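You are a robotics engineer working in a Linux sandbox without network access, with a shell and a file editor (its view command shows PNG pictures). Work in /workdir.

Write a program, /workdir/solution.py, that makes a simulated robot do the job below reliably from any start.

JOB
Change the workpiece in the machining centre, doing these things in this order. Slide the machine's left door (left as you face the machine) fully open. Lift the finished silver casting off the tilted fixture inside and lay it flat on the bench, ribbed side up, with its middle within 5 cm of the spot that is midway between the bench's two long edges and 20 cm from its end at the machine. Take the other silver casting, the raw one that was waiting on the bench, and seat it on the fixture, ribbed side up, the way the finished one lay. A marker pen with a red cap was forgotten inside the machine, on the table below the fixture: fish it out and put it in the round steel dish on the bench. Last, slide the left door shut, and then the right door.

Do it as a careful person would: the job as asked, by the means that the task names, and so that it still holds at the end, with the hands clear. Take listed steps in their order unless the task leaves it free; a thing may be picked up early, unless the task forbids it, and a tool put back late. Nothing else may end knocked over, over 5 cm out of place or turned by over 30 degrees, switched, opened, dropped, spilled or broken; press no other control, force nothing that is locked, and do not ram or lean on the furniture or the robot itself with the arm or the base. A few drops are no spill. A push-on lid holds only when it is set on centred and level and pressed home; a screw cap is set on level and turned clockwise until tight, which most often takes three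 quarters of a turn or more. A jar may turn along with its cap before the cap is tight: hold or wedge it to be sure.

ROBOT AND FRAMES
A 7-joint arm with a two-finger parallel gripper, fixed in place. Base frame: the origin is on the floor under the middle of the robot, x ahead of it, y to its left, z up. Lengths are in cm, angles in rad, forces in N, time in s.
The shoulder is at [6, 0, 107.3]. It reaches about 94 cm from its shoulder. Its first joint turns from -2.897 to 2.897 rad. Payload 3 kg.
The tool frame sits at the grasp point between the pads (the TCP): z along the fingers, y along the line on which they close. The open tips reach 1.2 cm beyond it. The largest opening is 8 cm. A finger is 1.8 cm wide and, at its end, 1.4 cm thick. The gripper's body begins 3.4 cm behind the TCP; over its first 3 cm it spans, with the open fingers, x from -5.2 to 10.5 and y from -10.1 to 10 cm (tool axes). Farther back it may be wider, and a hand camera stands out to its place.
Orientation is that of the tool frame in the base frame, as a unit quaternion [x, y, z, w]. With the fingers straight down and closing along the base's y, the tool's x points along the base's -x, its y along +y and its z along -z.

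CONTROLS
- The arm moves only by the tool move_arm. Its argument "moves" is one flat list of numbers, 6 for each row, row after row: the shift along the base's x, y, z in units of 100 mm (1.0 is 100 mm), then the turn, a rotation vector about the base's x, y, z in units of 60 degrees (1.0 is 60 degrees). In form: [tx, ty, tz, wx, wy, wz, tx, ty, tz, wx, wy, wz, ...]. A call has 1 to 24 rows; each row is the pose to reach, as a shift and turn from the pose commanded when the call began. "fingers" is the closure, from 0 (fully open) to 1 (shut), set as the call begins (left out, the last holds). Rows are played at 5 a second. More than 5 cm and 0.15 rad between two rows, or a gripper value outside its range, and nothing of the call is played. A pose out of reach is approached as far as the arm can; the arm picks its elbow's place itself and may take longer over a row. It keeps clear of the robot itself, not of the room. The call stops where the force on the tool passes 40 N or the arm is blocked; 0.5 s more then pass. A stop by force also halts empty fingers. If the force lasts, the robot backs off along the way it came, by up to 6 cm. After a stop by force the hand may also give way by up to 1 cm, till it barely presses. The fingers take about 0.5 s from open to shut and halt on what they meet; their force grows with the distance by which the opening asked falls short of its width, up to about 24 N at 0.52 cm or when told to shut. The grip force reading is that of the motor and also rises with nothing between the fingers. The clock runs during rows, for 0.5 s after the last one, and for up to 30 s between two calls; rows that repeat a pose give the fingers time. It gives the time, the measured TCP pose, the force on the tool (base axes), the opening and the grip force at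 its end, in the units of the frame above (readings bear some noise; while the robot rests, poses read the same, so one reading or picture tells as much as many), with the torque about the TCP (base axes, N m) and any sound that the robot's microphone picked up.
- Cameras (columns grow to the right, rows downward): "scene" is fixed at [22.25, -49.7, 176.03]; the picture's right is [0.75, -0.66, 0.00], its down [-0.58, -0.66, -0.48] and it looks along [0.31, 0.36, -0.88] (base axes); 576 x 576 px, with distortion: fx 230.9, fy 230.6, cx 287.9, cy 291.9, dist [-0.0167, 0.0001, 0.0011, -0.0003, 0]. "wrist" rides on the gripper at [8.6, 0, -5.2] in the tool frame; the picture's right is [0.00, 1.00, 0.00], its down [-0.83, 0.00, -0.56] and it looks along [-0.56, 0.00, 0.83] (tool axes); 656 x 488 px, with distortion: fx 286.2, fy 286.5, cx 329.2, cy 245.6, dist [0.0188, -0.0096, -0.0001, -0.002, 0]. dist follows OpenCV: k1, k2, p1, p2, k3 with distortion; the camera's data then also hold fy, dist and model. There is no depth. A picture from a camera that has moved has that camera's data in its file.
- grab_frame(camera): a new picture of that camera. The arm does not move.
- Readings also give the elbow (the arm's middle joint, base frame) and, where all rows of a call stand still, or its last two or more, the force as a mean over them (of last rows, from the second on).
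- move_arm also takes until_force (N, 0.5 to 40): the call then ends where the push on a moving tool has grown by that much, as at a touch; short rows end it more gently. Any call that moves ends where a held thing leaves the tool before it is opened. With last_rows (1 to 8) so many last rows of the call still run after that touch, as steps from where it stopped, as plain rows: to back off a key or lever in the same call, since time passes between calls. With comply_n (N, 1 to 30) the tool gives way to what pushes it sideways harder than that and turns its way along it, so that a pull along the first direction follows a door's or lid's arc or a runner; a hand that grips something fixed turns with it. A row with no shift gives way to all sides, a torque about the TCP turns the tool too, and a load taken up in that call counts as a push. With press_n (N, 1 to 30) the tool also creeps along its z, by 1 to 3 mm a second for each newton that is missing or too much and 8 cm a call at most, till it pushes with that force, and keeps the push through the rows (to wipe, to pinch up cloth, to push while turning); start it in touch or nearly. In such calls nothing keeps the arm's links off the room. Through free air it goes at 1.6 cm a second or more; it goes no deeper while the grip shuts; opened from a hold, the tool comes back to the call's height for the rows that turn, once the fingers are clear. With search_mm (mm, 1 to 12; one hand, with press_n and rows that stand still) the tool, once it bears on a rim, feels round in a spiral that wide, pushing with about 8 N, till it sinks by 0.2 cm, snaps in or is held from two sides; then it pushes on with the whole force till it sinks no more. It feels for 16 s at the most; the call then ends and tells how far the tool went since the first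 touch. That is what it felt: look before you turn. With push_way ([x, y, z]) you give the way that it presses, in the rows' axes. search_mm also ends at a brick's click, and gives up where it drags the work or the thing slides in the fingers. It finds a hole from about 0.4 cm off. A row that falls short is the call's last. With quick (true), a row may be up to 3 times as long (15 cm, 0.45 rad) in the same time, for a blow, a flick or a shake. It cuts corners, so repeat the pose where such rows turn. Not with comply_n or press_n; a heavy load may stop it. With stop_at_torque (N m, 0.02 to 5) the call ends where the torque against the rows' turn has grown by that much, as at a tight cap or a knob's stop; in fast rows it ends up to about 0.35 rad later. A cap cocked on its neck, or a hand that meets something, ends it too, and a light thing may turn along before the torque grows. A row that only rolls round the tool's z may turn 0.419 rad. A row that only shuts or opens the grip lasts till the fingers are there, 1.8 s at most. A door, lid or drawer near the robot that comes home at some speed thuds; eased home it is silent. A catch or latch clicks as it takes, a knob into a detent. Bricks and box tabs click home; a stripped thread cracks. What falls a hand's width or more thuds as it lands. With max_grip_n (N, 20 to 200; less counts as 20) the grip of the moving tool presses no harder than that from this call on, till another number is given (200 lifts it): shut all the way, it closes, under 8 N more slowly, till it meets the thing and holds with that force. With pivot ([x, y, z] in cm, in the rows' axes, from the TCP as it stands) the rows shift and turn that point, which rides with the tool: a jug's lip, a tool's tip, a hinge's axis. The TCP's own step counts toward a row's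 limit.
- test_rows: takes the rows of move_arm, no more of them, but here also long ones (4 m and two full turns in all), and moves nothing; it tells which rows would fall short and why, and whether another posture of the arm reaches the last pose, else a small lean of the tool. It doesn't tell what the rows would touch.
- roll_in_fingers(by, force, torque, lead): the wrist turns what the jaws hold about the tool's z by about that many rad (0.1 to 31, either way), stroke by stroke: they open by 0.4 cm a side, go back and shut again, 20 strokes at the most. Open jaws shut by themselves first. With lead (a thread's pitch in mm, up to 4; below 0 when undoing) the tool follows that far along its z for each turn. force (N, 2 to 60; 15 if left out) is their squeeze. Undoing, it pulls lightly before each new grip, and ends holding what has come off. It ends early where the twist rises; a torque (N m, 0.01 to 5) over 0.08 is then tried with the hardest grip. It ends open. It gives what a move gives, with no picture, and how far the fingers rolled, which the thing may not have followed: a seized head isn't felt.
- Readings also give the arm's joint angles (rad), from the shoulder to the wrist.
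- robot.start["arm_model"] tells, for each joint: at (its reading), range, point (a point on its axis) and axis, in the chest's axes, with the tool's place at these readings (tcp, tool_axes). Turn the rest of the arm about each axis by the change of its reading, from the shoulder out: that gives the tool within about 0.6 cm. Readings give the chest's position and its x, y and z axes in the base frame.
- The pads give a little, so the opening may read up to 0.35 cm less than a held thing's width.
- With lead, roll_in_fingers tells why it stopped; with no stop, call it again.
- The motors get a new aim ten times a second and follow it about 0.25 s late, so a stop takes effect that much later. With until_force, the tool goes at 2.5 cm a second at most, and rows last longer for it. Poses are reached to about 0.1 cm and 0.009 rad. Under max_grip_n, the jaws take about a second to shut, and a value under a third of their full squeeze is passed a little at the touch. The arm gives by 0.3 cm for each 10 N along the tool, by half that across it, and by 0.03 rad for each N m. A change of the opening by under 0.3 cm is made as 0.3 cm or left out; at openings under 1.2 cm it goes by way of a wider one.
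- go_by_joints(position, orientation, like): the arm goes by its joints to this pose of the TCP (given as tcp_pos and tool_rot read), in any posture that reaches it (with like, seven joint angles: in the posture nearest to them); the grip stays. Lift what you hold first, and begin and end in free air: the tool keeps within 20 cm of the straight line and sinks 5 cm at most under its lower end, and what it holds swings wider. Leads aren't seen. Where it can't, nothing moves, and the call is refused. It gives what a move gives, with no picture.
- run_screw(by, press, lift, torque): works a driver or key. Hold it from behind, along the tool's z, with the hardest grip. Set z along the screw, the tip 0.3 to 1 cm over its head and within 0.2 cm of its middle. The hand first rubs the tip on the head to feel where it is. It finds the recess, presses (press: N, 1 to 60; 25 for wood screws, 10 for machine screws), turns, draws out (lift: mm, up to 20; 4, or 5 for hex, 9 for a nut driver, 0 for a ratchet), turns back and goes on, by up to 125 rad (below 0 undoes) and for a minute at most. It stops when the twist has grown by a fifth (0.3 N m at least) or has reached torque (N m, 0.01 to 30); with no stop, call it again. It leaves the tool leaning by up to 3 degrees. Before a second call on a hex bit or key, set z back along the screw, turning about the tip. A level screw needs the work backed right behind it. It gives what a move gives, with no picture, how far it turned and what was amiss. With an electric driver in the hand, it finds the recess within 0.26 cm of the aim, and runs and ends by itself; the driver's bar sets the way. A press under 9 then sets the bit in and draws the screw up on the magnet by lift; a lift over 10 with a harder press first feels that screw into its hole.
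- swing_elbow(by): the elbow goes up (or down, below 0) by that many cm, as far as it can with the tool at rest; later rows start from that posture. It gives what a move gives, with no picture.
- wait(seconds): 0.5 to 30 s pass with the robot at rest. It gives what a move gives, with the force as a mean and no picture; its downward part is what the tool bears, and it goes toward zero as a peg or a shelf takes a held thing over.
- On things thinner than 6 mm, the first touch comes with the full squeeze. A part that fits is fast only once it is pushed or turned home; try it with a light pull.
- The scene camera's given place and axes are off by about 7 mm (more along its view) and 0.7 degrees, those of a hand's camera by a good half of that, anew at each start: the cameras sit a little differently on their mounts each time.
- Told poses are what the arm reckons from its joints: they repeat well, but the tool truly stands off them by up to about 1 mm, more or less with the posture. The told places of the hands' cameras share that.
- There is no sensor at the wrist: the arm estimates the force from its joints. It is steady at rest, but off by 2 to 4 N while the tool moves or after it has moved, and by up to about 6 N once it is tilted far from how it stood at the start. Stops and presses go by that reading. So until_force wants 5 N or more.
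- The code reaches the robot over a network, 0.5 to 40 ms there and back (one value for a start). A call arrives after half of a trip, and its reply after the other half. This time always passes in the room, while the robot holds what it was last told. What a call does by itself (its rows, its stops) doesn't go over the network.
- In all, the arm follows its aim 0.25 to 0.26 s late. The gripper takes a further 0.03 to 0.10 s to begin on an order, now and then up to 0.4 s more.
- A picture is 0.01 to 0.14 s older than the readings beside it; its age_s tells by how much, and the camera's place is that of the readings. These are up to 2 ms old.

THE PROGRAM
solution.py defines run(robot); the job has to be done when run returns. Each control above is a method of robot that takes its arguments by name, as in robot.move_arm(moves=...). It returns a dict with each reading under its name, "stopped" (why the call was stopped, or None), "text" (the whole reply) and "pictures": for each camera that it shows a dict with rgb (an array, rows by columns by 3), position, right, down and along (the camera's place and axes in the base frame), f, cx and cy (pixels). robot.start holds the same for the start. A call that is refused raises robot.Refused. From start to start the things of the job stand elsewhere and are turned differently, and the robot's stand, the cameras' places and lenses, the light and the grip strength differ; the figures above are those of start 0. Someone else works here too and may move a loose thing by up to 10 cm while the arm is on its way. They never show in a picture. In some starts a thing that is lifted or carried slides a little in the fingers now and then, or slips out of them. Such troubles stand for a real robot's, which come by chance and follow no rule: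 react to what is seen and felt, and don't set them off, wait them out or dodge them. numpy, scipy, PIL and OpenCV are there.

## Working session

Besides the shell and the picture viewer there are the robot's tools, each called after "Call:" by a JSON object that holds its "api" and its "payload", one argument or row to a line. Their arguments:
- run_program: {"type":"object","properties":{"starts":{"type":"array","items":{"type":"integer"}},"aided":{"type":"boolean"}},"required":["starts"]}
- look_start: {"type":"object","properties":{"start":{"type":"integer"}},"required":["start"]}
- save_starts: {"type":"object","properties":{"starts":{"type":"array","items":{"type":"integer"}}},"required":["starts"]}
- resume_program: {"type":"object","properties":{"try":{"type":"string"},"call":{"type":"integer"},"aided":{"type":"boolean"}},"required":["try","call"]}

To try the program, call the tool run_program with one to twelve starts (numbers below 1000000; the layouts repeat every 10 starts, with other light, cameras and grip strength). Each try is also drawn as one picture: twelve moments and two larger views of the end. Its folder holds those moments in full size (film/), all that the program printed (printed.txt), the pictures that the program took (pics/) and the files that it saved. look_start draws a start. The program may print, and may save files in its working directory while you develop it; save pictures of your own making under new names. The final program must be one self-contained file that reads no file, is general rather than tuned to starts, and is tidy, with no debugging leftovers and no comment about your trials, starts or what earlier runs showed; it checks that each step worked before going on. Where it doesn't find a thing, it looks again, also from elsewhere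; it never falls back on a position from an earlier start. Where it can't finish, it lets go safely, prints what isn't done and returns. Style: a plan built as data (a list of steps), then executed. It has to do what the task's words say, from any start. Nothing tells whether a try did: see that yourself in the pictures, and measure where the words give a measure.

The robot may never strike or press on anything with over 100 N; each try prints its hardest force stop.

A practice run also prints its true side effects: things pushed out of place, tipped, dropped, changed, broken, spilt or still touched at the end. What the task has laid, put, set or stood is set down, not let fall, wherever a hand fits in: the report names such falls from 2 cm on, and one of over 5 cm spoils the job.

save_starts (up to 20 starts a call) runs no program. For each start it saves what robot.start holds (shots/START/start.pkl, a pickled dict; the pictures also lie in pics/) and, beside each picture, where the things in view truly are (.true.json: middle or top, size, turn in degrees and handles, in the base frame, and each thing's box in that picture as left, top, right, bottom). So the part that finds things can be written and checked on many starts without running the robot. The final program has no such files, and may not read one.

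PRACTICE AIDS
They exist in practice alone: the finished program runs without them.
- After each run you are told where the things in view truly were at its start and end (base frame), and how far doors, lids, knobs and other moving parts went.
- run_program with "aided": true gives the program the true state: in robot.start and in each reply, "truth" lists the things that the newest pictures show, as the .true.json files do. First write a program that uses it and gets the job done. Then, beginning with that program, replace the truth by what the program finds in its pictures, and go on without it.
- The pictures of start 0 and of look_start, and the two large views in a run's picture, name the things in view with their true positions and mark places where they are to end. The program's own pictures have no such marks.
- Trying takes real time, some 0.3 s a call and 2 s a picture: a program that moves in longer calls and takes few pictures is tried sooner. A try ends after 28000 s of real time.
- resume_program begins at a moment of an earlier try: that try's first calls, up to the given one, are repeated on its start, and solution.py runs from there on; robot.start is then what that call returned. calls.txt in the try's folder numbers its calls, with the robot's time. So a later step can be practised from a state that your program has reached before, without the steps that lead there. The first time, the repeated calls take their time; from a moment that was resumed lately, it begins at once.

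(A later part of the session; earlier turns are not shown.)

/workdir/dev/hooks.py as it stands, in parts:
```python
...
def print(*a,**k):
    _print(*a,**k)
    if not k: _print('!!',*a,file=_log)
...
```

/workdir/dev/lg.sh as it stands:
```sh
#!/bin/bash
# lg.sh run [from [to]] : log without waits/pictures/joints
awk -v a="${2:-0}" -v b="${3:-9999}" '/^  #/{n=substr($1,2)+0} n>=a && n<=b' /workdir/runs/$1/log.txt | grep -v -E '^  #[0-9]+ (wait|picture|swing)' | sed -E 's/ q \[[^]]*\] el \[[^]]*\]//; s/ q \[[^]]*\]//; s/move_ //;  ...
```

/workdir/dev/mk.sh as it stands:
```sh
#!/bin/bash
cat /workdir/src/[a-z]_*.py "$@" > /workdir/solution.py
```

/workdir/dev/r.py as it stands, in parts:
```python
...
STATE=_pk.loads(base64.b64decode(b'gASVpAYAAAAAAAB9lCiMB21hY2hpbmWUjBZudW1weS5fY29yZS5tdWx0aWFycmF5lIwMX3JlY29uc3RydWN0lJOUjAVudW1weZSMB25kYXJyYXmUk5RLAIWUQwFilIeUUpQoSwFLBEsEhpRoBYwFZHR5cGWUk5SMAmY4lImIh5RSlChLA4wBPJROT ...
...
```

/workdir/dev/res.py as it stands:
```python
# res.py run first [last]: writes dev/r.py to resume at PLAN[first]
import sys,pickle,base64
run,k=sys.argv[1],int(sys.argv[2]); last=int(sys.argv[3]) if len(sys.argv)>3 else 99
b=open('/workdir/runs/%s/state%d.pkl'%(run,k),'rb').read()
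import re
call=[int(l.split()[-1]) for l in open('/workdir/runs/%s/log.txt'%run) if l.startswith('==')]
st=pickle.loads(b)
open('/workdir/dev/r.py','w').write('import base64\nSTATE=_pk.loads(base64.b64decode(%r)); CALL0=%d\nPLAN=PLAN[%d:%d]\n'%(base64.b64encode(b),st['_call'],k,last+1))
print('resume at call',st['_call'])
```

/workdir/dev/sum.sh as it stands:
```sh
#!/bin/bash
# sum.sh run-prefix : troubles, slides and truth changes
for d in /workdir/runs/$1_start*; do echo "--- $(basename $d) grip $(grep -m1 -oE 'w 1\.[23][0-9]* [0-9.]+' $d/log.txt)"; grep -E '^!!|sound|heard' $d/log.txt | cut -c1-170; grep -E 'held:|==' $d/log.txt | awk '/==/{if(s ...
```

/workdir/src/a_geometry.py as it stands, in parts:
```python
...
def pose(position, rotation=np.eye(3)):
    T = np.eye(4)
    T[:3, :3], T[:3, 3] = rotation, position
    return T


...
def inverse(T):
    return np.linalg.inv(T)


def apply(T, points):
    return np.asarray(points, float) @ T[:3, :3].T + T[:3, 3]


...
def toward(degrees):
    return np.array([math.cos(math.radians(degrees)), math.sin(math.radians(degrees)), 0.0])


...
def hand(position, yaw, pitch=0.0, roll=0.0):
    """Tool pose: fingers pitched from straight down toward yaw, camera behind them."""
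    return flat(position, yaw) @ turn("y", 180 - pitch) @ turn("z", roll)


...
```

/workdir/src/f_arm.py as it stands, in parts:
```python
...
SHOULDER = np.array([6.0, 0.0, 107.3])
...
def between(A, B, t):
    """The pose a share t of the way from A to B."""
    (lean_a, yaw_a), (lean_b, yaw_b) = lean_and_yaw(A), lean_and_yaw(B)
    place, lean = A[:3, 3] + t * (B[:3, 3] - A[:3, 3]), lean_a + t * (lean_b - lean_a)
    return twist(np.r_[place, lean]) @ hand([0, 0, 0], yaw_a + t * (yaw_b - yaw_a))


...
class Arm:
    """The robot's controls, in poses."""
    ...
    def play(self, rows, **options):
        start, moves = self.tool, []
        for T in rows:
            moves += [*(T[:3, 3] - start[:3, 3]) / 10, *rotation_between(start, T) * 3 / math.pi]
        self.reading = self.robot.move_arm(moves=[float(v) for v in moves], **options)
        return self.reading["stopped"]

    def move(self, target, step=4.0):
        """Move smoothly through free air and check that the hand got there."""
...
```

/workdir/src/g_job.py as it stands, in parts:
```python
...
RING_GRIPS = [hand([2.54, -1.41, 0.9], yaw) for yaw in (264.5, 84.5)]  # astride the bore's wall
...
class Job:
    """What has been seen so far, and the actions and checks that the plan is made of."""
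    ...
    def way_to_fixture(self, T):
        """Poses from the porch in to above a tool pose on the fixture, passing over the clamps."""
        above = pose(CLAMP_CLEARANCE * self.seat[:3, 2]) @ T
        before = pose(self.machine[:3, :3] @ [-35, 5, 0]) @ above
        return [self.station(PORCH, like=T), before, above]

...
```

```bash
cd /workdir/dev; ./sum.sh 020 | grep -v "^  #" | cut -c1-130; echo; ./lg.sh 020_start13 18 26; echo ...; ./lg.sh 020_start13 58 150 | grep -v -E "search_|casting_near|casting_in_f" | cut -c1-120
```

```text
--- 020_start10 grip w 1.3 42.9
!! Trouble with 'open the left door': stopped in row 6: the force on the tool passed its limit at 40 N (the readings are from afte
!! The job is done.
   z:  0.88/-0.57 0.89/-0.59
   z:  0.87/-0.6 0.89/-0.69 0.83/-0.77 0.83/-0.78 0.87/-0.91
--- 020_start12 grip w 1.3 38.4
!! The job is done.
   z:  0.98/-0.8 1./-0.83
   z:  0.94/-0.6 0.93/-0.64 0.94/-0.85 0.95/-0.86 0.96/-0.98
--- 020_start13 grip w 1.29 23.7
!! Trouble with 'open the left door': stopped in row 6: the force on the tool passed its limit at 40 N (the readings are from afte
!! Trouble with 'lay the finished casting on the bench': stopped in row 19: the held thing left the tool; the commanded pose is no
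!! Trouble with 'seat the raw casting on the fixture': stopped in row 7: the held thing left the tool; the commanded pose is now t
!! Trouble with 'seat the raw casting on the fixture': the raw casting was not found on the bench
!! Trouble with 'seat the raw casting on the fixture': the raw casting was not found on the bench
!! Trouble with 'seat the raw casting on the fixture': the raw casting was not found on the bench
!! Trouble with 'seat the raw casting on the fixture': the raw casting was not found on the bench
!! Not done: seat the raw casting on the fixture; put the pen in the dish; shut the left door; shut the right door.
   z:  0.95/-1.14 0.9/-1.12 0.9/-1.18
   z:  0.86/0.85 0.9/0.87
--- 020_start15 grip w 1.3 41.0
!! Trouble with 'lay the finished casting on the bench': stopped in row 6: the force on the tool passed its limit at 40 N (the rea
!! Trouble with 'lay the finished casting on the bench': stopped in row 10: the force on the tool passed its limit at 40 N (the re
!! The job is done.
   z:  0.9/-1.63 0.94/-1.72 0.9/-2.23 0.89/-2.2
   z:  0.9/-1.96 0.87/-1.94 0.89/-2.14 0.91/-2.13 0.91/-2.17
--- 020_start6 grip w 1.29 20.5
!! The job is done.
   z:  0.96/-0.65 1.17/0.07
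   z:  0.88/-0.74 0.91/-0.81 0.96/-3.35 0.97/-3.99 0.98/-3.81
--- 020_start8 grip w 1.29 43.6
!! Trouble with 'open the left door': stopped in row 6: the force on the tool passed its limit at 40 N (the readings are from afte
!! Trouble with 'put the pen in the dish': the fingers missed the pen
!! Trouble with 'put the pen in the dish': the hand has no room at the pen
!! Trouble with 'put the pen in the dish': the hand has no room at the pen
!! Trouble with 'put the pen in the dish': the hand has no room at the pen
!! Trouble with 'put the pen in the dish': the hand has no room at the pen
!! Not done: put the pen in the dish; shut the left door; shut the right door.
   z:  0.94/-0.99 0.99/-1.2
   z:  0.98/-1.7 1.34/-6.76 1.3/-8.24 1.28/-8.43 1.32/-8.97

 > find_door 0.10 | 0.50
 #19 go_by t=28.9 [34.0 11.03 144.02] F [-4.0 0.8 -1.0] w 8.02 0.1 
 #20 t=30.3 [34.0 11.02 144.02] F [-3.9 0.5 -1.0] w 5.51 0.0 
 #21 t=32.2 [38.97 6.13 144.65] F [-4.6 0.5 -1.9] w 5.51 0.1 
 #22 t=34.5 [42.65 2.51 136.52] F [-3.8 -1.0 -0.2] w 5.51 0.1 
 #23 t=35.9 [42.65 2.52 136.52] F [-3.8 -0.9 -0.2] w 2.89 0.1 
 #24 t=40.0 [52.73 12.71 136.54] F [-11.9 -5.8 -0.1] w 3.15 4.9 
 #25 t=44.2 [63.32 23.1 136.59] F [-10.3 -6.6 0.6] w 3.12 4.2 
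 #26 t=48.3 [73.9 33.6 136.58] F [-8.1 -9.6 1.3] w 3.15 5.1 
...
 #58 t=118.7 [45.3 22.26 135.06] F [-2.1 -0.2 -12.3] w 1.29 24.8 
 > landing T[55.64 64.48 73.5 ] yaw -129.0 tilt 0.0
 truth: timing cover casting [44.8 48.5 77.2] -110.0 12
 truth: chip dish [47.0 41.6 74.9] -138.0 12
 #59 t=123.2 [41.7 48.52 112.01] F [-1.6 0.0 -0.8] w 0.0 18.7 row 19: the held thing left the tool; t heard: thud
!! Trouble with 'lay the finished casting on the bench': stopped in row 19: the held thing left the tool; the commanded 
 truth: timing cover casting [44.3 49.4 76.8] -111.0 14
 truth: chip dish [46.9 41.8 75.0] -137.0 14
 #61 t=128.0 [36.49 39.53 105.07] F [-1.3 0.6 0.5] w 0.0 19.3 
 #64 t=132.7 [33.25 50.09 125.77] F [-1.8 -0.8 0.1] w 0.0 18.9 
 #67 t=137.3 [36.6 39.25 105.1] F [-0.2 -0.1 -0.3] w 0.0 18.9 
 #70 t=141.9 [33.22 50.08 125.75] F [-0.4 -0.1 -0.3] w 0.0 18.5 
 #73 t=145.2 [33.23 50.06 125.77] F [-0.4 -0.3 -0.2] w 2.58 0.1 
 #74 t=149.9 [40.83 49.39 86.43] F [-0.6 1.1 1.2] w 2.58 0.0 
 #77 t=154.1 [41.69 48.24 80.53] F [-0.8 -0.1 -0.2] w 2.58 0.0 
 #80 t=157.6 [41.66 48.15 80.06] F [-0.6 -0.3 -0.4] w 2.58 0.2 
 #81 t=162.3 [42.04 47.67 77.74] F [-1.1 0.2 0.8] w 2.58 0.1 row 21: the force on the tool changed b 
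 #82 t=163.6 [42.01 47.66 77.76] F [-2.2 0.4 0.7] w 1.29 24.2 
 truth: timing cover casting [43.8 50.0 80.5] -110.0 14
 truth: chip dish [47.4 41.4 74.1] -135.0 0
 #83 t=168.0 [41.6 48.24 81.49] F [-0.8 0.8 -12.3] w 1.29 24.0 
 held: tcp in casting [ 2.52 -1.38 0.9 ] [-0.25 0.1 -1.12]
 truth: timing cover casting [43.8 50.0 95.5] -110.0 14
 #86 t=172.6 [41.6 48.2 96.52] F [-1.6 1.1 -12.0] w 1.29 24.0 
 > landing T[55.33 64.1 73.5 ] yaw -139.0 tilt 0.0
 truth: timing cover casting [55.3 64.2 87.6] -139.0 0
 #87 t=176.6 [52.52 63.51 88.53] F [-1.0 0.6 -12.1] w 1.29 23.8 
 held: tcp in casting [ 2.53 -1.4 0.9 ] [-0.22 0.29 -1.18]
 > landing T[55.33 64.1 73.5 ] yaw -139.0 tilt 0.0
 truth: timing cover casting [55.3 64.1 87.4] -139.0 0
 #90 t=180.0 [52.48 63.49 88.36] F [-0.6 0.5 -13.1] w 1.29 23.8 
 truth: timing cover casting [55.4 64.1 75.6] -137.0 2
 #91 t=182.6 [52.5 63.47 76.92] F [-1.2 1.0 -12.1] w 1.25 23.9 
 truth: timing cover casting [55.3 64.1 73.5] -137.0 0
 #92 t=186.5 [52.48 63.42 74.91] F [-3.0 0.0 -7.3] w 1.25 23.9 row 16: the force on the tool changed b 
 #93 t=189.4 [52.38 63.29 74.91] F [-0.1 0.3 -0.6] w 2.66 0.0 
 truth: timing cover casting [57.3 65.5 73.5] -135.0 0
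 #94 t=192.8 [54.83 65.25 75.07] F [-2.1 -2.8 0.6] w 2.74 1.7 
 truth: timing cover casting [59.9 67.2 73.5] -134.0 0
 #95 t=196.3 [57.28 66.77 75.37] F [-4.1 -1.5 -0.2] w 2.7 1.4 
 #96 t=198.3 [57.35 66.8 78.42] F [-0.9 -0.6 -1.1] w 2.66 0.0 
 #97 t=200.4 [52.49 63.51 88.34] F [-1.2 -0.4 -0.2] w 2.66 0.1 
 #98 t=204.0 [47.42 53.78 105.09] F [-1.4 0.5 0.0] w 2.66 0.0 
== seat the raw casting on the fixture | call 100
 #101 t=208.8 [19.52 68.06 105.0] F [-0.8 -0.1 0.0] w 2.66 0.2 
 #104 t=212.2 [19.55 68.05 105.01] F [-0.9 -0.1 -0.1] w 0.0 16.6 
 #105 t=216.1 [20.29 72.31 93.92] F [-0.5 -0.3 -0.4] w 0.0 17.0 
 #106 t=220.1 [21.25 76.7 82.82] F [-1.4 -0.9 0.3] w 0.0 16.4 
 #109 t=226.9 [21.12 76.73 74.8] F [-0.8 0.0 0.3] w 0.0 16.6 
 truth: raw timing cover [20.5 73.4 73.5] 58.0 0
 #110 t=230.5 [19.61 68.51 74.94] F [0.1 4.7 0.0] w 0.0 16.4 
 #111 t=232.2 [19.79 69.31 74.79] F [-0.5 0.9 -0.3] w 0.0 16.4 
 #112 t=234.4 [19.74 69.34 84.8] F [-1.4 -0.3 -0.3] w 0.0 16.6 
 #113 t=238.3 [19.61 68.61 94.98] F [-0.4 0.6 -1.0] w 0.0 17.0 
 #114 t=242.3 [19.49 68.0 105.04] F [-1.6 0.6 0.3] w 0.0 16.8 
 #117 t=245.6 [19.5 68.0 105.03] F [-1.6 0.5 0.4] w 2.58 0.1 
 #118 t=249.1 [23.01 74.93 83.27] F [-0.6 1.0 -1.6] w 2.58 0.1 
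 #121 t=253.2 [23.07 74.76 77.18] F [-0.9 0.0 -0.4] w 2.58 0.1 
 #124 t=256.6 [22.95 74.8 76.82] F [-1.7 1.0 0.9] w 2.58 0.0 
 #125 t=261.5 [22.94 74.92 74.38] F [-2.3 0.7 0.8] w 2.58 0.0 row 22: the force on the tool changed b 
 #126 t=262.8 [22.95 74.9 74.39] F [-1.9 0.8 1.0] w 1.33 24.2 
 truth: raw timing cover [20.4 73.5 77.2] 57.0 0
 #127 t=267.1 [22.89 74.89 78.13] F [0.0 0.7 -13.7] w 1.33 24.1 
 held: tcp in casting [ 2.59 -1.33 0.86] [0.22 0.01 0.85]
 truth: raw timing cover [20.4 73.5 92.3] 57.0 0
 #130 t=271.7 [22.9 74.88 93.21] F [-1.0 1.4 -12.2] w 1.33 24.3 
 truth: raw timing cover [29.8 63.0 101.7] 0.0 0
 #131 t=275.3 [32.39 61.67 102.58] F [-1.4 -0.3 -12.0] w 1.33 23.8 
 truth: raw timing cover [41.4 51.3 111.0] -57.0 1
 #132 t=278.8 [41.75 48.41 111.95] F [-1.5 0.9 -12.3] w 1.33 23.7 
 truth: raw timing cover [46.1 25.1 134.2] -81.0 1
 #133 t=283.2 [45.3 22.31 135.11] F [-0.9 0.0 -12.6] w 1.33 23.6 
 held: tcp in casting [ 2.64 -1.32 0.9 ] [ 0.32 -0.99 0.87]
 truth: raw timing cover [35.1 17.2 29.0] 121.0 112
 #136 t=286.9 [47.08 14.55 134.57] F [-2.1 0.4 -0.2] w 0.0 18.4 row 7: the held thing left the tool; th heard: thud
!! Trouble with 'seat the raw casting on the fixture': stopped in row 7: the held thing left the tool; the commanded pos
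 truth: raw timing cover [20.9 9.4 8.4] 159.0 141
 #138 t=290.6 [45.31 22.32 135.11] F [-1.0 0.4 -0.8] w 0.0 18.8 
 #139 t=293.6 [33.18 50.01 125.77] F [-0.3 -0.4 0.1] w 0.0 18.5 
 #142 t=297.4 [24.01 56.03 122.3] F [0.1 0.7 0.0] w 0.0 19.0 
!! Trouble with 'seat the raw casting on the fixture': the raw casting was not found on the bench
 #146 t=302.1 [33.23 50.06 125.79] F [0.3 0.2 0.0] w 0.0 18.7 
 #149 t=305.9 [24.0 56.02 122.32] F [-0.9 0.5 -0.4] w 0.0 18.6 
```

```bash
cd /workdir; sed -n '130,138p' runs/020_start13/calls.txt | cut -c1-100; cat > dev/e10.py <<'E'
def run(robot):
    for i in range(40):
        r=robot.move_arm(moves=[0.0]*6)
        t=[t for t in r.get('truth',[]) if t['name']=='raw timing cover']
        print(round(r['time'],1),r['tcp_pos'],r['gripper_width'],r['grasp_force'],r['force'],t and (t[0]['centre'],t[0].get('yaw'),t[0].get('tilt')),r['stopped'])
        if r['gripper_width']<0.3: break
E
cd dev; ./mk.sh e10.py
```

```text
130 271.7 s move_arm
131 275.3 s move_arm
132 278.8 s move_arm
133 283.2 s move_arm
134 284.2 s wait
135 284.2 s grab_frame
136 286.9 s move_arm
137 287.9 s wait
138 290.6 s move_arm
```

Call:
{"api": "resume_program", "payload": {
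  "try": "020_start13",
  "call": 135,
  "aided": true
}}

```text
start 13: the program ran to its end; ended at 314 s after 40 calls; force stops 1, the hardest at 40 N; side effects: cover is still touched; picture: runs/021_start13/film.png
truly, at the start (base frame, cm): left machine door middle [62.4, 13.1, 145.3], slid to 0.0 (shut 0.0, open 44.8); timing cover casting middle [78.7, -30.8, 125.5], turned -135.0 degrees; robot bench top [36.4, 112.1, 72.0], turned -135.0 degrees; raw timing cover middle [21.9, 80.5, 73.5], turned 52.0 degrees; fixture seat top [79.3, -31.5, 124.3], turned -135.0 degrees; marker pen middle [59.4, -22.8, 92.9], turned 93.0 degrees; chip dish middle [47.4, 41.7, 74.1], turned -135.0 degrees; right machine door middle [-8.3, -57.6, 145.3], slid to 44.8 (shut 0.0, open 44.8)
truly, at the end (base frame, cm): left machine door middle [94.1, 44.8, 145.3], slid to 44.8 (shut 0.0, open 44.8); timing cover casting middle [60.0, 67.3, 73.5], turned -134.0 degrees; robot bench top [36.4, 112.1, 72.0], turned -135.0 degrees; raw timing cover middle [46.1, 25.1, 134.1], turned -81.0 degrees; fixture seat top [79.3, -31.5, 124.3], turned -135.0 degrees; marker pen middle [59.4, -22.8, 92.9], turned 93.0 degrees; chip dish middle [47.4, 41.4, 74.1], turned -135.0 degrees; right machine door middle [-8.3, -57.6, 145.3], slid to 44.8 (shut 0.0, open 44.8)
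truly, parts that move: left machine door slides from 0 (shut) to 448 (open) mm: 0 at the start, 0 to 448 on the way, 448 at the end; right machine door slides from 0 (shut) to 448 (open) mm: 448 at the start, 448 to 448 on the way, 448 at the end; front fixture clamp turns from 0 (shut) to 72 (open) degrees: 72 at the start, 72 to 72 on the way, 72 at the end; front piston rod slides from 0 (shut) to 13 (open) mm: 13.3 at the start, 13.3 to 13.3 on the way, 13.3 at the end; right fixture clamp turns from 0 (shut) to 72 (open) degrees: 72 at the start, 72 to 72 on the way, 72 at the end; tilting fixture turns from 0 (shut) to 35 (open) degrees: 35 at the start, 35 to 35 on the way, 35 at the end; left fixture clamp turns from 0 (shut) to 72 (open) degrees: 72 at the start, 72 to 72 on the way, 72 at the end; right piston rod slides from 0 (shut) to 13 (open) mm: 13.3 at the start, 13.3 to 13.3 on the way, 13.3 at the end
[46.1, 25.1, 134.1], -81.0, 1) None
295.4 [45.3, 22.31, 135.07] 1.33 24.4 [-1.1, -0.1, -12.4] ([46.1, 25.1, 134.1], -81.0, 1) None
296.1 [45.3, 22.31, 135.07] 1.33 23.6 [-1.1, 0.0, -12.4] ([46.1, 25.1, 134.1], -81.0, 1) None
296.9 [45.3, 22.31, 135.07] 1.33 24.2 [-1.1, -0.1, -12.4] ([46.1, 25.1, 134.1], -81.0, 1) None
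297.6 [45.3, 22.31, 135.07] 1.33 24.1 [-1.1, -0.1, -12.4] ([46.1, 25.1, 134.1], -81.0, 1) None
298.4 [45.3, 22.31, 135.07] 1.33 24.2 [-1.2, -0.1, -12.3] ([46.1, 25.1, 134.1], -81.0, 1) None
299.1 [45.3, 22.31, 135.07] 1.33 24.2 [-1.1, -0.1, -12.4] ([46.1, 25.1, 134.1], -81.0, 1) None
299.9 [45.3, 22.31, 135.07] 1.33 24.1 [-1.1, -0.1, -12.3] ([46.1, 25.1, 134.1], -81.0, 1) None
300.6 [45.3, 22.31, 135.07] 1.33 24.4 [-1.0, -0.1, -12.4] ([46.1, 25.1, 134.1], -81.0, 1) None
301.4 [45.3, 22.31, 135.07] 1.33 24.1 [-1.1, -0.1, -12.4] ([46.1, 25.1, 134.1], -81.0, 1) None
302.1 [45.3, 22.31, 135.07] 1.33 23.5 [-1.1, -0.1, -12.3] ([46.1, 25.1, 134.1], -81.0, 1) None
302.9 [45.3, 22.31, 135.07] 1.33 24.1 [-1.1, -0.1, -12.4] ([46.1, 25.1, 134.1], -81.0, 1) None
303.6 [45.3, 22.31, 135.07] 1.33 24.3 [-1.1, -0.1, -12.4] ([46.1, 25.1, 134.1], -81.0, 1) None
304.3 [45.3, 22.31, 135.07] 1.33 23.9 [-1.1, -0.1, -12.4] ([46.1, 25.1, 134.1], -81.0, 1) None
305.1 [45.3, 22.31, 135.07] 1.33 23.9 [-1.1, 0.0, -12.3] ([46.1, 25.1, 134.1], -81.0, 1) None
305.8 [45.3, 22.31, 135.07] 1.33 24.4 [-1.1, 0.0, -12.4] ([46.1, 25.1, 134.1], -81.0, 1) None
306.6 [45.3, 22.31, 135.07] 1.33 24.0 [-1.1, -0.1, -12.4] ([46.1, 25.1, 134.1], -81.0, 1) None
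307.3 [45.3, 22.31, 135.07] 1.33 23.5 [-1.1, 0.0, -12.3] ([46.1, 25.1, 134.1], -81.0, 1) None
308.1 [45.3, 22.31, 135.07] 1.33 24.0 [-1.1, -0.1, -12.4] ([46.1, 25.1, 134.1], -81.0, 1) None
308.8 [45.3, 22.31, 135.07] 1.33 23.7 [-1.1, 0.0, -12.3] ([46.1, 25.1, 134.1], -81.0, 1) None
309.5 [45.3, 22.31, 135.07] 1.33 23.9 [-1.1, 0.0, -12.4] ([46.1, 25.1, 134.1], -81.0, 1) None
310.3 [45.3, 22.31, 135.07] 1.33 23.6 [-1.1, -0.1, -12.3] ([46.1, 25.1, 134.1], -81.0, 1) None
311.0 [45.3, 22.31, 135.07] 1.33 24.1 [-1.0, -0.1, -12.3] ([46.1, 25.1, 134.1], -81.0, 1) None
311.8 [45.3, 22.31, 135.07] 1.33 24.2 [-1.1, -0.1, -12.3] ([46.1, 25.1, 134.1], -81.0, 1) None
312.5 [45.3, 22.31, 135.07] 1.33 23.6 [-1.1, -0.1, -12.3] ([46.1, 25.1, 134.1], -81.0, 1) None
313.3 [45.3, 22.31, 135.07] 1.33 24.0 [-1.1, -0.1, -12.3] ([46.1, 25.1, 134.1], -81.0, 1) None
314.0 [45.3, 22.31, 135.07] 1.33 24.1 [-1.1, -0.1, -12.3] ([46.1, 25.1, 134.1], -81.0, 1) None
```

```bash
cd /workdir; cat > dev/e10.py <<'E'
def tr(r):
    t=[t for t in r.get('truth',[]) if t['name']=='raw timing cover']
    T=pose(r['tcp_pos'],Rotation.from_quat(r['tool_rot']).as_matrix())
    print(round(r['time'],1),r['tcp_pos'],r['gripper_width'],r['grasp_force'],r['force'],t and (np.round(apply(inverse(T),t[0]['centre']),1),t[0].get('yaw'),t[0].get('tilt')),(r['stopped'] or '')[:50])
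def run(robot):
    job=Job.__new__(Job); job.__dict__.update(STATE); job.arm=arm=Arm(robot)
    a=arm.tool; b=job.way_to_fixture(job.seat@RING_GRIPS[1])[1]
    for i in range(1,21):
        arm.play([between(a,b,(i-0.5)/20),between(a,b,i/20)]); tr(arm.reading)
        if arm.jaws<0.3: break
E
cd dev; python3 res.py 020_start13 4; ./mk.sh hooks.py r.py e10.py
```

```text
resume at call 100
```

Call:
{"api": "resume_program", "payload": {
  "try": "020_start13",
  "call": 135,
  "aided": true
}}

```text
start 13: the program ran to its end; ended at 304 s after 20 calls; force stops 0; side effects: cover is still touched; picture: runs/022_start13/film.png
truly, at the start (base frame, cm): left machine door middle [62.4, 13.1, 145.3], slid to 0.0 (shut 0.0, open 44.8); timing cover casting middle [78.7, -30.8, 125.5], turned -135.0 degrees; robot bench top [36.4, 112.1, 72.0], turned -135.0 degrees; raw timing cover middle [21.9, 80.5, 73.5], turned 52.0 degrees; fixture seat top [79.3, -31.5, 124.3], turned -135.0 degrees; marker pen middle [59.4, -22.8, 92.9], turned 93.0 degrees; chip dish middle [47.4, 41.7, 74.1], turned -135.0 degrees; right machine door middle [-8.3, -57.6, 145.3], slid to 44.8 (shut 0.0, open 44.8)
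truly, at the end (base frame, cm): left machine door middle [94.1, 44.8, 145.3], slid to 44.8 (shut 0.0, open 44.8); timing cover casting middle [60.0, 67.3, 73.5], turned -134.0 degrees; robot bench top [36.4, 112.1, 72.0], turned -135.0 degrees; raw timing cover middle [53.5, 1.4, 133.4], turned -136.0 degrees; fixture seat top [79.3, -31.5, 124.3], turned -135.0 degrees; marker pen middle [59.4, -22.8, 92.9], turned 93.0 degrees; chip dish middle [47.4, 41.4, 74.1], turned -135.0 degrees; right machine door middle [-8.3, -57.6, 145.3], slid to 44.8 (shut 0.0, open 44.8); front fixture clamp middle [61.1, -23.5, 117.7], turned to 72.0 degrees (shut 0.0, open 72.0); front piston rod middle [62.3, -25.7, 111.7], slid to 1.33 (shut 0.0, open 1.3)
truly, parts that move: left machine door slides from 0 (shut) to 448 (open) mm: 0 at the start, 0 to 448 on the way, 448 at the end; right machine door slides from 0 (shut) to 448 (open) mm: 448 at the start, 448 to 448 on the way, 448 at the end; front fixture clamp turns from 0 (shut) to 72 (open) degrees: 72 at the start, 72 to 72 on the way, 72 at the end; front piston rod slides from 0 (shut) to 13 (open) mm: 13.3 at the start, 13.3 to 13.3 on the way, 13.3 at the end
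285.2 [45.53, 21.24, 134.96] 1.33 24.2 [-0.9, 1.5, -12.5] (array([-1. ,  2.7,  0.9]), -83.0, 3) 
286.1 [45.85, 20.15, 134.96] 1.33 24.5 [-1.8, -0.6, -10.9] (array([-1.1,  2.7,  0.9]), -86.0, 4) 
287.1 [46.08, 19.0, 134.82] 1.33 23.5 [-1.1, 1.3, -13.6] (array([-1. ,  2.7,  0.9]), -89.0, 6) 
288.0 [46.33, 18.05, 134.75] 1.33 23.8 [-0.9, 1.2, -14.0] (array([-1. ,  2.7,  1. ]), -92.0, 8) 
289.0 [46.54, 16.9, 134.61] 1.33 24.0 [-1.5, -0.6, -13.3] (array([-1. ,  2.7,  0.9]), -95.0, 10) 
289.9 [46.93, 15.82, 134.56] 1.33 24.2 [-1.0, -0.1, -12.8] (array([-1. ,  2.7,  1. ]), -98.0, 12) 
290.9 [47.09, 14.78, 134.51] 1.33 24.2 [-1.3, 0.5, -12.5] (array([-1. ,  2.7,  0.9]), -101.0, 13) 
291.8 [47.42, 13.72, 134.36] 1.33 24.1 [-0.7, 1.1, -12.4] (array([-1.1,  2.7,  0.9]), -103.0, 15) 
292.8 [47.66, 12.62, 134.29] 1.33 24.2 [-1.4, -0.1, -12.9] (array([-1. ,  2.7,  1. ]), -106.0, 16) 
293.7 [47.89, 11.53, 134.22] 1.33 23.9 [-2.1, 0.0, -10.9] (array([-1. ,  2.7,  0.9]), -110.0, 19) 
294.6 [48.23, 10.41, 134.18] 1.33 24.1 [-2.7, -0.2, -13.5] (array([-1. ,  2.7,  0.9]), -112.0, 20) 
295.6 [48.5, 9.34, 134.04] 1.33 24.2 [-2.2, 0.2, -12.2] (array([-1. ,  2.7,  0.9]), -115.0, 22) 
297.3 [48.6, 8.36, 134.03] 1.33 23.8 [-0.7, 1.7, -12.8] (array([-1. ,  2.7,  0.9]), -118.0, 24) 
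298.2 [49.02, 7.24, 133.85] 1.33 23.9 [-1.7, 1.9, -11.7] (array([-1. ,  2.6,  0.9]), -121.0, 26) 
299.2 [49.23, 6.13, 133.81] 1.33 23.9 [-2.0, -0.6, -12.2] (array([-1.1,  2.7,  0.9]), -123.0, 27) 
300.1 [49.52, 5.1, 133.73] 1.33 24.1 [-3.1, -0.1, -12.8] (array([-1.1,  2.7,  0.9]), -126.0, 29) 
301.3 [49.75, 4.0, 133.57] 1.33 24.4 [-2.4, -0.1, -11.4] (array([-1.1,  2.7,  1. ]), -129.0, 31) 
302.3 [50.08, 2.82, 133.56] 1.33 24.2 [-1.8, 0.2, -11.7] (array([-1. ,  2.7,  0.9]), -131.0, 32) 
303.4 [50.28, 1.83, 133.46] 1.33 23.9 [-1.8, 0.5, -12.1] (array([-1.1,  2.7,  1. ]), -133.0, 34) 
304.3 [50.57, 0.72, 133.45] 1.33 23.6 [-1.7, 0.5, -12.1] (array([-1. ,  2.7,  0.9]), -136.0, 36)
```

```bash
cd /workdir; python3 - <<'E'
s=open('dev/e10.py').read()
s=s[:s.index('    for i in range(1,21)')]+'''    arm.top_step=5
    for step in (1.0,1.0,1.6,1.6,2.4,2.4,2.4,3.2,3.2):
        for T in (b,a):
            try: arm.move(T,step=step)
            except StepFailed: pass
            print(step,end=' '); tr(arm.reading)
            if arm.jaws<0.3: return
'''
open('dev/e11.py','w').write(s)
E
cd dev; ./mk.sh hooks.py r.py e11.py
```

```text
(no output)
```

Call:
{"api": "resume_program", "payload": {
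  "try": "020_start13",
  "call": 135,
  "aided": true
}}

```text
start 13: the program ran to its end; ended at 357 s after 17 calls; force stops 0; side effects: cover on the floor; cover was dropped, not set down; picture: runs/023_start13/film.png
truly, at the start (base frame, cm): left machine door middle [62.4, 13.1, 145.3], slid to 0.0 (shut 0.0, open 44.8); timing cover casting middle [78.7, -30.8, 125.5], turned -135.0 degrees; robot bench top [36.4, 112.1, 72.0], turned -135.0 degrees; raw timing cover middle [21.9, 80.5, 73.5], turned 52.0 degrees; fixture seat top [79.3, -31.5, 124.3], turned -135.0 degrees; marker pen middle [59.4, -22.8, 92.9], turned 93.0 degrees; chip dish middle [47.4, 41.7, 74.1], turned -135.0 degrees; right machine door middle [-8.3, -57.6, 145.3], slid to 44.8 (shut 0.0, open 44.8)
truly, at the end (base frame, cm): left machine door middle [94.1, 44.8, 145.3], slid to 44.8 (shut 0.0, open 44.8); timing cover casting middle [60.0, 67.3, 73.5], turned -134.0 degrees; robot bench top [36.4, 112.1, 72.0], turned -135.0 degrees; raw timing cover middle [39.6, 12.7, 76.4], turned -145.0 degrees; fixture seat top [79.3, -31.5, 124.3], turned -135.0 degrees; marker pen middle [59.4, -22.8, 92.9], turned 93.0 degrees; chip dish middle [47.4, 41.4, 74.1], turned -135.0 degrees; right machine door middle [-8.3, -57.6, 145.3], slid to 44.8 (shut 0.0, open 44.8); front fixture clamp middle [61.1, -23.5, 117.7], turned to 72.0 degrees (shut 0.0, open 72.0); front piston rod middle [62.3, -25.7, 111.7], slid to 1.33 (shut 0.0, open 1.3)
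truly, parts that move: left machine door slides from 0 (shut) to 448 (open) mm: 0 at the start, 0 to 448 on the way, 448 at the end; right machine door slides from 0 (shut) to 448 (open) mm: 448 at the start, 448 to 448 on the way, 448 at the end; front fixture clamp turns from 0 (shut) to 72 (open) degrees: 72 at the start, 72 to 72 on the way, 72 at the end; front piston rod slides from 0 (shut) to 13 (open) mm: 13.3 at the start, 13.3 to 13.3 on the way, 13.3 at the end
1.0 292.9 [50.58, 0.69, 133.3] 1.25 24.5 [-3.5, -0.1, -12.7] (array([-1.1,  2.8,  1.1]), -132.0, 35) 
1.0 301.6 [45.33, 22.31, 135.1] 1.25 23.8 [-1.2, 0.1, -11.2] (array([-1.1,  2.8,  1.1]), -77.0, 0) 
1.0 310.4 [50.6, 0.73, 133.4] 1.25 24.2 [-2.1, -0.3, -11.8] (array([-1. ,  2.8,  1.1]), -132.0, 35) 
1.0 319.0 [45.23, 22.33, 135.03] 1.25 24.1 [-0.7, -0.5, -12.6] (array([-1.1,  2.8,  1.1]), -76.0, 0) 
1.6 324.0 [50.59, 0.68, 133.37] 1.25 24.2 [-1.7, 1.8, -13.3] (array([-1.1,  2.7,  1.2]), -131.0, 34) 
1.6 328.9 [45.25, 22.41, 135.01] 1.25 23.9 [-1.5, -0.1, -12.6] (array([-1.2,  2.8,  1.2]), -76.0, 1) 
1.6 334.0 [50.58, 0.67, 133.39] 1.25 24.1 [-0.9, 1.1, -11.8] (array([-1. ,  2.8,  1.2]), -131.0, 34) 
1.6 339.0 [45.34, 22.34, 135.07] 1.1 24.2 [-0.2, 0.6, -12.3] (array([-1.2,  2.9,  1.9]), -71.0, 2) 
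2.4 342.9 [50.54, 0.72, 133.4] 1.1 23.8 [-3.2, 0.3, -10.2] (array([-1.2,  2.8,  2. ]), -128.0, 34) 
2.4 346.6 [45.25, 22.34, 135.11] 1.1 23.9 [-0.4, 1.2, -11.7] (array([-1.1,  2.8,  2.1]), -71.0, 4) 
2.4 350.4 [50.59, 0.79, 133.32] 1.1 23.9 [-2.8, 0.7, -12.3] (array([-1.1,  2.8,  2. ]), -128.0, 32) 
2.4 354.1 [45.31, 22.21, 135.03] 1.1 24.1 [-1.1, -0.6, -11.1] (array([-1.2,  2.8,  2.2]), -71.0, 5) 
2.4 357.2 [49.94, 2.88, 133.7] 0.0 19.2 [-1.5, 0.2, 0.3] (array([39.4, -0.5, 40. ]), -142.0, 97) stopped in row 14: the held thing left the tool; t
```

```bash
cd /workdir; cat > dev/e12.py <<'E'
def tr(r):
    t=[t for t in r.get('truth',[]) if t['name']=='raw timing cover']
    T=pose(r['tcp_pos'],Rotation.from_quat(r['tool_rot']).as_matrix())
    return '%.2f %s'%(r['gripper_width'],t and np.round(apply(inverse(T),t[0]['centre']),1))
def run(robot):
    job=Job.__new__(Job); job.__dict__.update(STATE); job.arm=arm=Arm(robot)
    P=lambda b,r,z:hand([*(SHOULDER+r*toward(b))[:2],z],b,PITCH,ROLL)
    a,b=P(50,68,135),P(80,68,125)
    arm.top_step=2.4; last=''
    try:
        arm.move(between(arm.tool,a,0.5),step=STEP0); print(tr(arm.reading)); arm.move(a,step=STEP0); print(tr(arm.reading),arm.reading['joint angles'])
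        for i in range(30):
            arm.move((b,a)[i%2]); s=tr(arm.reading)
            print(i,s,end='; ')
    except StepFailed as e: print(i,e)
PITCH,ROLL,STEP0=90,-90,1.0
E
cd dev; ./mk.sh hooks.py r.py e12.py
```

```text
(no output)
```

Call:
{"api": "resume_program", "payload": {
  "try": "020_start13",
  "call": 135,
  "aided": true
}}

```text
start 13: the program ran to its end; ended at 308 s after 5 calls; force stops 0; side effects: cover is still touched; picture: runs/024_start13/film.png
truly, at the start (base frame, cm): left machine door middle [62.4, 13.1, 145.3], slid to 0.0 (shut 0.0, open 44.8); timing cover casting middle [78.7, -30.8, 125.5], turned -135.0 degrees; robot bench top [36.4, 112.1, 72.0], turned -135.0 degrees; raw timing cover middle [21.9, 80.5, 73.5], turned 52.0 degrees; fixture seat top [79.3, -31.5, 124.3], turned -135.0 degrees; marker pen middle [59.4, -22.8, 92.9], turned 93.0 degrees; chip dish middle [47.4, 41.7, 74.1], turned -135.0 degrees; right machine door middle [-8.3, -57.6, 145.3], slid to 44.8 (shut 0.0, open 44.8)
truly, at the end (base frame, cm): left machine door middle [94.1, 44.8, 145.3], slid to 44.8 (shut 0.0, open 44.8); timing cover casting middle [60.0, 67.3, 73.5], turned -134.0 degrees; robot bench top [36.4, 112.1, 72.0], turned -135.0 degrees; raw timing cover middle [33.2, 60.9, 127.5], turned 129.0 degrees; fixture seat top [79.3, -31.5, 124.3], turned -135.0 degrees; marker pen middle [59.4, -22.8, 92.9], turned 93.0 degrees; chip dish middle [47.4, 41.4, 74.1], turned -135.0 degrees; right machine door middle [-8.3, -57.6, 145.3], slid to 44.8 (shut 0.0, open 44.8)
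truly, parts that move: left machine door slides from 0 (shut) to 448 (open) mm: 0 at the start, 0 to 448 on the way, 448 at the end; right machine door slides from 0 (shut) to 448 (open) mm: 448 at the start, 448 to 448 on the way, 448 at the end
1.29 [-1.1  2.8  1.1]
1.29 [-1.1  2.7  1.1] [1.344, 0.063, -0.499, 2.046, -0.058, -0.532, -1.491]
0 the arm fell short of a pose
```

```bash
cd /workdir; sed -i 's/P=lambda b,r,z:.*/P=lambda b,r,z:hand([*(SHOULDER+r*toward(b))[:2],z],b-70,PITCH,ROLL)/; s/a,b=P(50,68,135),P(80,68,125)/a,b=P(50,55,135),P(75,65,115)/; s/^PITCH,ROLL,STEP0=.*/PITCH,ROLL,STEP0=88,0,1.0/; s/except StepFailed as e: print(i,e)/except StepFailed as e: print(e,arm.reading["joint angles"])/' dev/e12.py; cd dev; ./mk.sh hooks.py r.py e12.py
```

```text
(no output)
```

Call:
{"api": "resume_program", "payload": {
  "try": "020_start13",
  "call": 135,
  "aided": true
}}

```text
start 13: the program ran to its end; ended at 346 s after 15 calls; force stops 0; side effects: cover was dropped, not set down; picture: runs/025_start13/film.png
truly, at the start (base frame, cm): left machine door middle [62.4, 13.1, 145.3], slid to 0.0 (shut 0.0, open 44.8); timing cover casting middle [78.7, -30.8, 125.5], turned -135.0 degrees; robot bench top [36.4, 112.1, 72.0], turned -135.0 degrees; raw timing cover middle [21.9, 80.5, 73.5], turned 52.0 degrees; fixture seat top [79.3, -31.5, 124.3], turned -135.0 degrees; marker pen middle [59.4, -22.8, 92.9], turned 93.0 degrees; chip dish middle [47.4, 41.7, 74.1], turned -135.0 degrees; right machine door middle [-8.3, -57.6, 145.3], slid to 44.8 (shut 0.0, open 44.8)
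truly, at the end (base frame, cm): left machine door middle [94.1, 44.8, 145.3], slid to 44.8 (shut 0.0, open 44.8); timing cover casting middle [60.0, 67.3, 73.5], turned -134.0 degrees; robot bench top [36.4, 112.1, 72.0], turned -135.0 degrees; raw timing cover middle [36.6, 58.6, 75.5], turned -119.0 degrees; fixture seat top [79.3, -31.5, 124.3], turned -135.0 degrees; marker pen middle [59.4, -22.8, 92.9], turned 93.0 degrees; chip dish middle [47.4, 41.4, 74.1], turned -135.0 degrees; right machine door middle [-8.3, -57.6, 145.3], slid to 44.8 (shut 0.0, open 44.8)
truly, parts that move: left machine door slides from 0 (shut) to 448 (open) mm: 0 at the start, 0 to 448 on the way, 448 at the end; right machine door slides from 0 (shut) to 448 (open) mm: 448 at the start, 448 to 448 on the way, 448 at the end
1.33 [-1.   2.7  0.8]
1.33 [-1.   2.6  0.9] [0.442, -0.183, 0.744, 1.96, -1.429, 1.494, 1.822]
0 1.37 [-1.   2.7  0.9]; 1 1.44 [-0.6  2.7  1.2]; 2 1.44 [-0.6  2.6  1.2]; 3 1.41 [-0.3  2.5  1.9]; 4 1.41 [-0.3  2.5  1.8]; 5 1.41 [-0.3  2.6  1.8]; 6 1.41 [-0.3  2.6  1.8]; 7 1.37 [0.  2.5 2.1]; 8 1.37 [0.1 2.5 2.2]; 9 1.37 [0.1 2.5 2.1]; stopped in row 13: the held thing left the tool; the commanded pose is now the measured one [0.342, 0.45, 1.398, 1.95, -1.827, 1.916, 2.037]
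```

```bash
cd /workdir; sed -i 's/^PITCH,ROLL,STEP0=.*/PITCH,ROLL,STEP0=88,-90,1.0/' dev/e12.py; cd dev; ./mk.sh hooks.py r.py e12.py
```

```text
(no output)
```

Call:
{"api": "resume_program", "payload": {
  "try": "020_start13",
  "call": 135,
  "aided": true
}}

```text
start 13: the program ran to its end; ended at 433 s after 34 calls; force stops 0; side effects: cover is still touched; picture: runs/026_start13/film.png
truly, at the start (base frame, cm): left machine door middle [62.4, 13.1, 145.3], slid to 0.0 (shut 0.0, open 44.8); timing cover casting middle [78.7, -30.8, 125.5], turned -135.0 degrees; robot bench top [36.4, 112.1, 72.0], turned -135.0 degrees; raw timing cover middle [21.9, 80.5, 73.5], turned 52.0 degrees; fixture seat top [79.3, -31.5, 124.3], turned -135.0 degrees; marker pen middle [59.4, -22.8, 92.9], turned 93.0 degrees; chip dish middle [47.4, 41.7, 74.1], turned -135.0 degrees; right machine door middle [-8.3, -57.6, 145.3], slid to 44.8 (shut 0.0, open 44.8)
truly, at the end (base frame, cm): left machine door middle [94.1, 44.8, 145.3], slid to 44.8 (shut 0.0, open 44.8); timing cover casting middle [60.0, 67.3, 73.5], turned -134.0 degrees; robot bench top [36.4, 112.1, 72.0], turned -135.0 degrees; raw timing cover middle [42.5, 42.8, 132.3], turned 52.0 degrees; fixture seat top [79.3, -31.5, 124.3], turned -135.0 degrees; marker pen middle [59.4, -22.8, 92.9], turned 93.0 degrees; chip dish middle [47.4, 41.4, 74.1], turned -135.0 degrees; right machine door middle [-8.3, -57.6, 145.3], slid to 44.8 (shut 0.0, open 44.8)
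truly, parts that move: left machine door slides from 0 (shut) to 448 (open) mm: 0 at the start, 0 to 448 on the way, 448 at the end; right machine door slides from 0 (shut) to 448 (open) mm: 448 at the start, 448 to 448 on the way, 448 at the end
1.33 [-1.   2.7  0.9]
1.33 [-1.1  2.7  0.9] [0.642, -0.166, 0.565, 1.965, -1.454, 1.515, 0.251]
0 1.33 [-1.1  2.6  0.9]; 1 1.33 [-1.1  2.7  0.9]; 2 1.33 [-1.1  2.6  0.9]; 3 1.33 [-1.   2.6  0.9]; 4 1.33 [-1.1  2.6  0.9]; 5 1.33 [-1.1  2.7  0.9]; 6 1.33 [-1.1  2.7  0.9]; 7 1.33 [-1.   2.6  0.9]; 8 1.33 [-1.1  2.6  0.9]; 9 1.33 [-1.   2.6  0.9]; 10 1.33 [-1.   2.6  0.9]; 11 1.33 [-1.   2.6  0.9]; 12 1.33 [-1.1  2.7  0.8]; 13 1.33 [-1.1  2.6  0.9]; 14 1.33 [-1.   2.6  0.9]; 15 1.33 [-1.1  2.7  0.9]; 16 1.33 [-1.1  2.7  0.9]; 17 1.33 [-1.1  2.7  0.9]; 18 1.33 [-1.1  2.7  0.9]; 19 1.33 [-1.2  2.6  0.9]; 20 1.33 [-1.1  2.7  0.9]; 21 1.33 [-1.1  2.7  0.9]; 22 1.33 [-1.1  2.6  0.9]; 23 1.33 [-1.   2.6  0.9]; 24 1.33 [-1.   2.6  0.9]; 25 1.33 [-1.1  2.7  0.9]; 26 1.33 [-1.1  2.6  0.9]; 27 1.33 [-1.1  2.6  0.9]; 28 1.29 [-1.   2.7  0.9]; 29 1.29 [-1.1  2.7  0.9];
```

```bash
cd /workdir; python3 - <<'E'
s=open('dev/e12.py').read()
s=s.replace("b-70,PITCH","b+AZ,PITCH").replace("PITCH,ROLL,STEP0=88,-90,1.0","PITCH,ROLL,STEP0,AZ=55,90,1.0,0").replace("P(50,55,135),P(75,65,115)","P(50,62,130),P(75,70,110)")
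s=s.replace("            print(i,s,end='; ')","            if s!=last: print(i,s,end='; ')\n            last=s")
open('dev/e12.py','w').write(s)
E
cd dev; ./mk.sh hooks.py r.py e12.py
```

```text
(no output)
```

Call:
{"api": "resume_program", "payload": {
  "try": "020_start13",
  "call": 135,
  "aided": true
}}

```text
start 13: the program ran to its end; ended at 306 s after 5 calls; force stops 0; side effects: cover was dropped, not set down; picture: runs/027_start13/film.png
truly, at the start (base frame, cm): left machine door middle [62.4, 13.1, 145.3], slid to 0.0 (shut 0.0, open 44.8); timing cover casting middle [78.7, -30.8, 125.5], turned -135.0 degrees; robot bench top [36.4, 112.1, 72.0], turned -135.0 degrees; raw timing cover middle [21.9, 80.5, 73.5], turned 52.0 degrees; fixture seat top [79.3, -31.5, 124.3], turned -135.0 degrees; marker pen middle [59.4, -22.8, 92.9], turned 93.0 degrees; chip dish middle [47.4, 41.7, 74.1], turned -135.0 degrees; right machine door middle [-8.3, -57.6, 145.3], slid to 44.8 (shut 0.0, open 44.8)
truly, at the end (base frame, cm): left machine door middle [94.1, 44.8, 145.3], slid to 44.8 (shut 0.0, open 44.8); timing cover casting middle [60.0, 67.3, 73.5], turned -134.0 degrees; robot bench top [36.4, 112.1, 72.0], turned -135.0 degrees; raw timing cover middle [30.5, 77.7, 73.5], turned -81.0 degrees; fixture seat top [79.3, -31.5, 124.3], turned -135.0 degrees; marker pen middle [59.4, -22.8, 92.9], turned 93.0 degrees; chip dish middle [47.4, 41.4, 74.1], turned -135.0 degrees; right machine door middle [-8.3, -57.6, 145.3], slid to 44.8 (shut 0.0, open 44.8)
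truly, parts that move: left machine door slides from 0 (shut) to 448 (open) mm: 0 at the start, 0 to 448 on the way, 448 at the end; right machine door slides from 0 (shut) to 448 (open) mm: 448 at the start, 448 to 448 on the way, 448 at the end
1.33 [-1.   2.7  0.9]
1.33 [-1.   2.7  1. ] [0.55, -0.232, 0.316, 2.136, 0.206, 0.265, 1.422]
0 1.29 [-1.1  2.7  1.3]; 1 1.33 [-1.1  2.6  1.8]; stopped in row 18: the held thing left the tool; the commanded pose is now the measured one [1.33, 0.213, -0.049, 2.14, -0.11, -0.173, 1.677]
```

```bash
cd /workdir; sed -i 's/^PITCH,ROLL,STEP0,AZ=.*/PITCH,ROLL,STEP0,AZ=65,-90,1.0,-70/; s/P(50,62,130),P(75,70,110)/P(50,55,135),P(75,65,115)/' dev/e12.py; cd dev; ./mk.sh hooks.py r.py e12.py
```

```text
(no output)
```

Call:
{"api": "resume_program", "payload": {
  "try": "020_start13",
  "call": 135,
  "aided": true
}}

```text
start 13: the program ran to its end; ended at 320 s after 9 calls; force stops 0; side effects: swarf on the floor; swarf on the floor; swarf on the floor; swarf was pushed out of place; swarf was pushed out of place; swarf was pushed out of place; picture: runs/028_start13/film.png
truly, at the start (base frame, cm): left machine door middle [62.4, 13.1, 145.3], slid to 0.0 (shut 0.0, open 44.8); timing cover casting middle [78.7, -30.8, 125.5], turned -135.0 degrees; robot bench top [36.4, 112.1, 72.0], turned -135.0 degrees; raw timing cover middle [21.9, 80.5, 73.5], turned 52.0 degrees; fixture seat top [79.3, -31.5, 124.3], turned -135.0 degrees; marker pen middle [59.4, -22.8, 92.9], turned 93.0 degrees; chip dish middle [47.4, 41.7, 74.1], turned -135.0 degrees; right machine door middle [-8.3, -57.6, 145.3], slid to 44.8 (shut 0.0, open 44.8)
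truly, at the end (base frame, cm): left machine door middle [94.1, 44.8, 145.3], slid to 44.8 (shut 0.0, open 44.8); timing cover casting middle [60.0, 67.3, 73.5], turned -134.0 degrees; robot bench top [36.4, 112.1, 72.0], turned -135.0 degrees; raw timing cover middle [37.2, 56.2, 75.6], turned 17.0 degrees; fixture seat top [79.3, -31.5, 124.3], turned -135.0 degrees; marker pen middle [59.4, -22.8, 92.9], turned 93.0 degrees; chip dish middle [46.5, 40.6, 75.5], turned -146.0 degrees; right machine door middle [-8.3, -57.6, 145.3], slid to 44.8 (shut 0.0, open 44.8)
truly, parts that move: left machine door slides from 0 (shut) to 448 (open) mm: 0 at the start, 0 to 448 on the way, 448 at the end; right machine door slides from 0 (shut) to 448 (open) mm: 448 at the start, 448 to 448 on the way, 448 at the end
1.33 [-1.1  2.7  0.9]
1.33 [-1.1  2.7  0.9] [0.744, -0.15, 0.424, 1.806, -1.086, 1.471, 0.063]
0 1.33 [-1.   2.7  0.8]; 1 1.33 [-1.1  2.7  0.9]; 2 1.22 [-1.3  2.8  1.8]; 3 1.22 [-1.3  2.9  1.8]; stopped in row 10: the held thing left the tool; the commanded pose is now the measured one [0.801, -0.023, 0.597, 1.866, -1.117, 1.424, 0.23]
```

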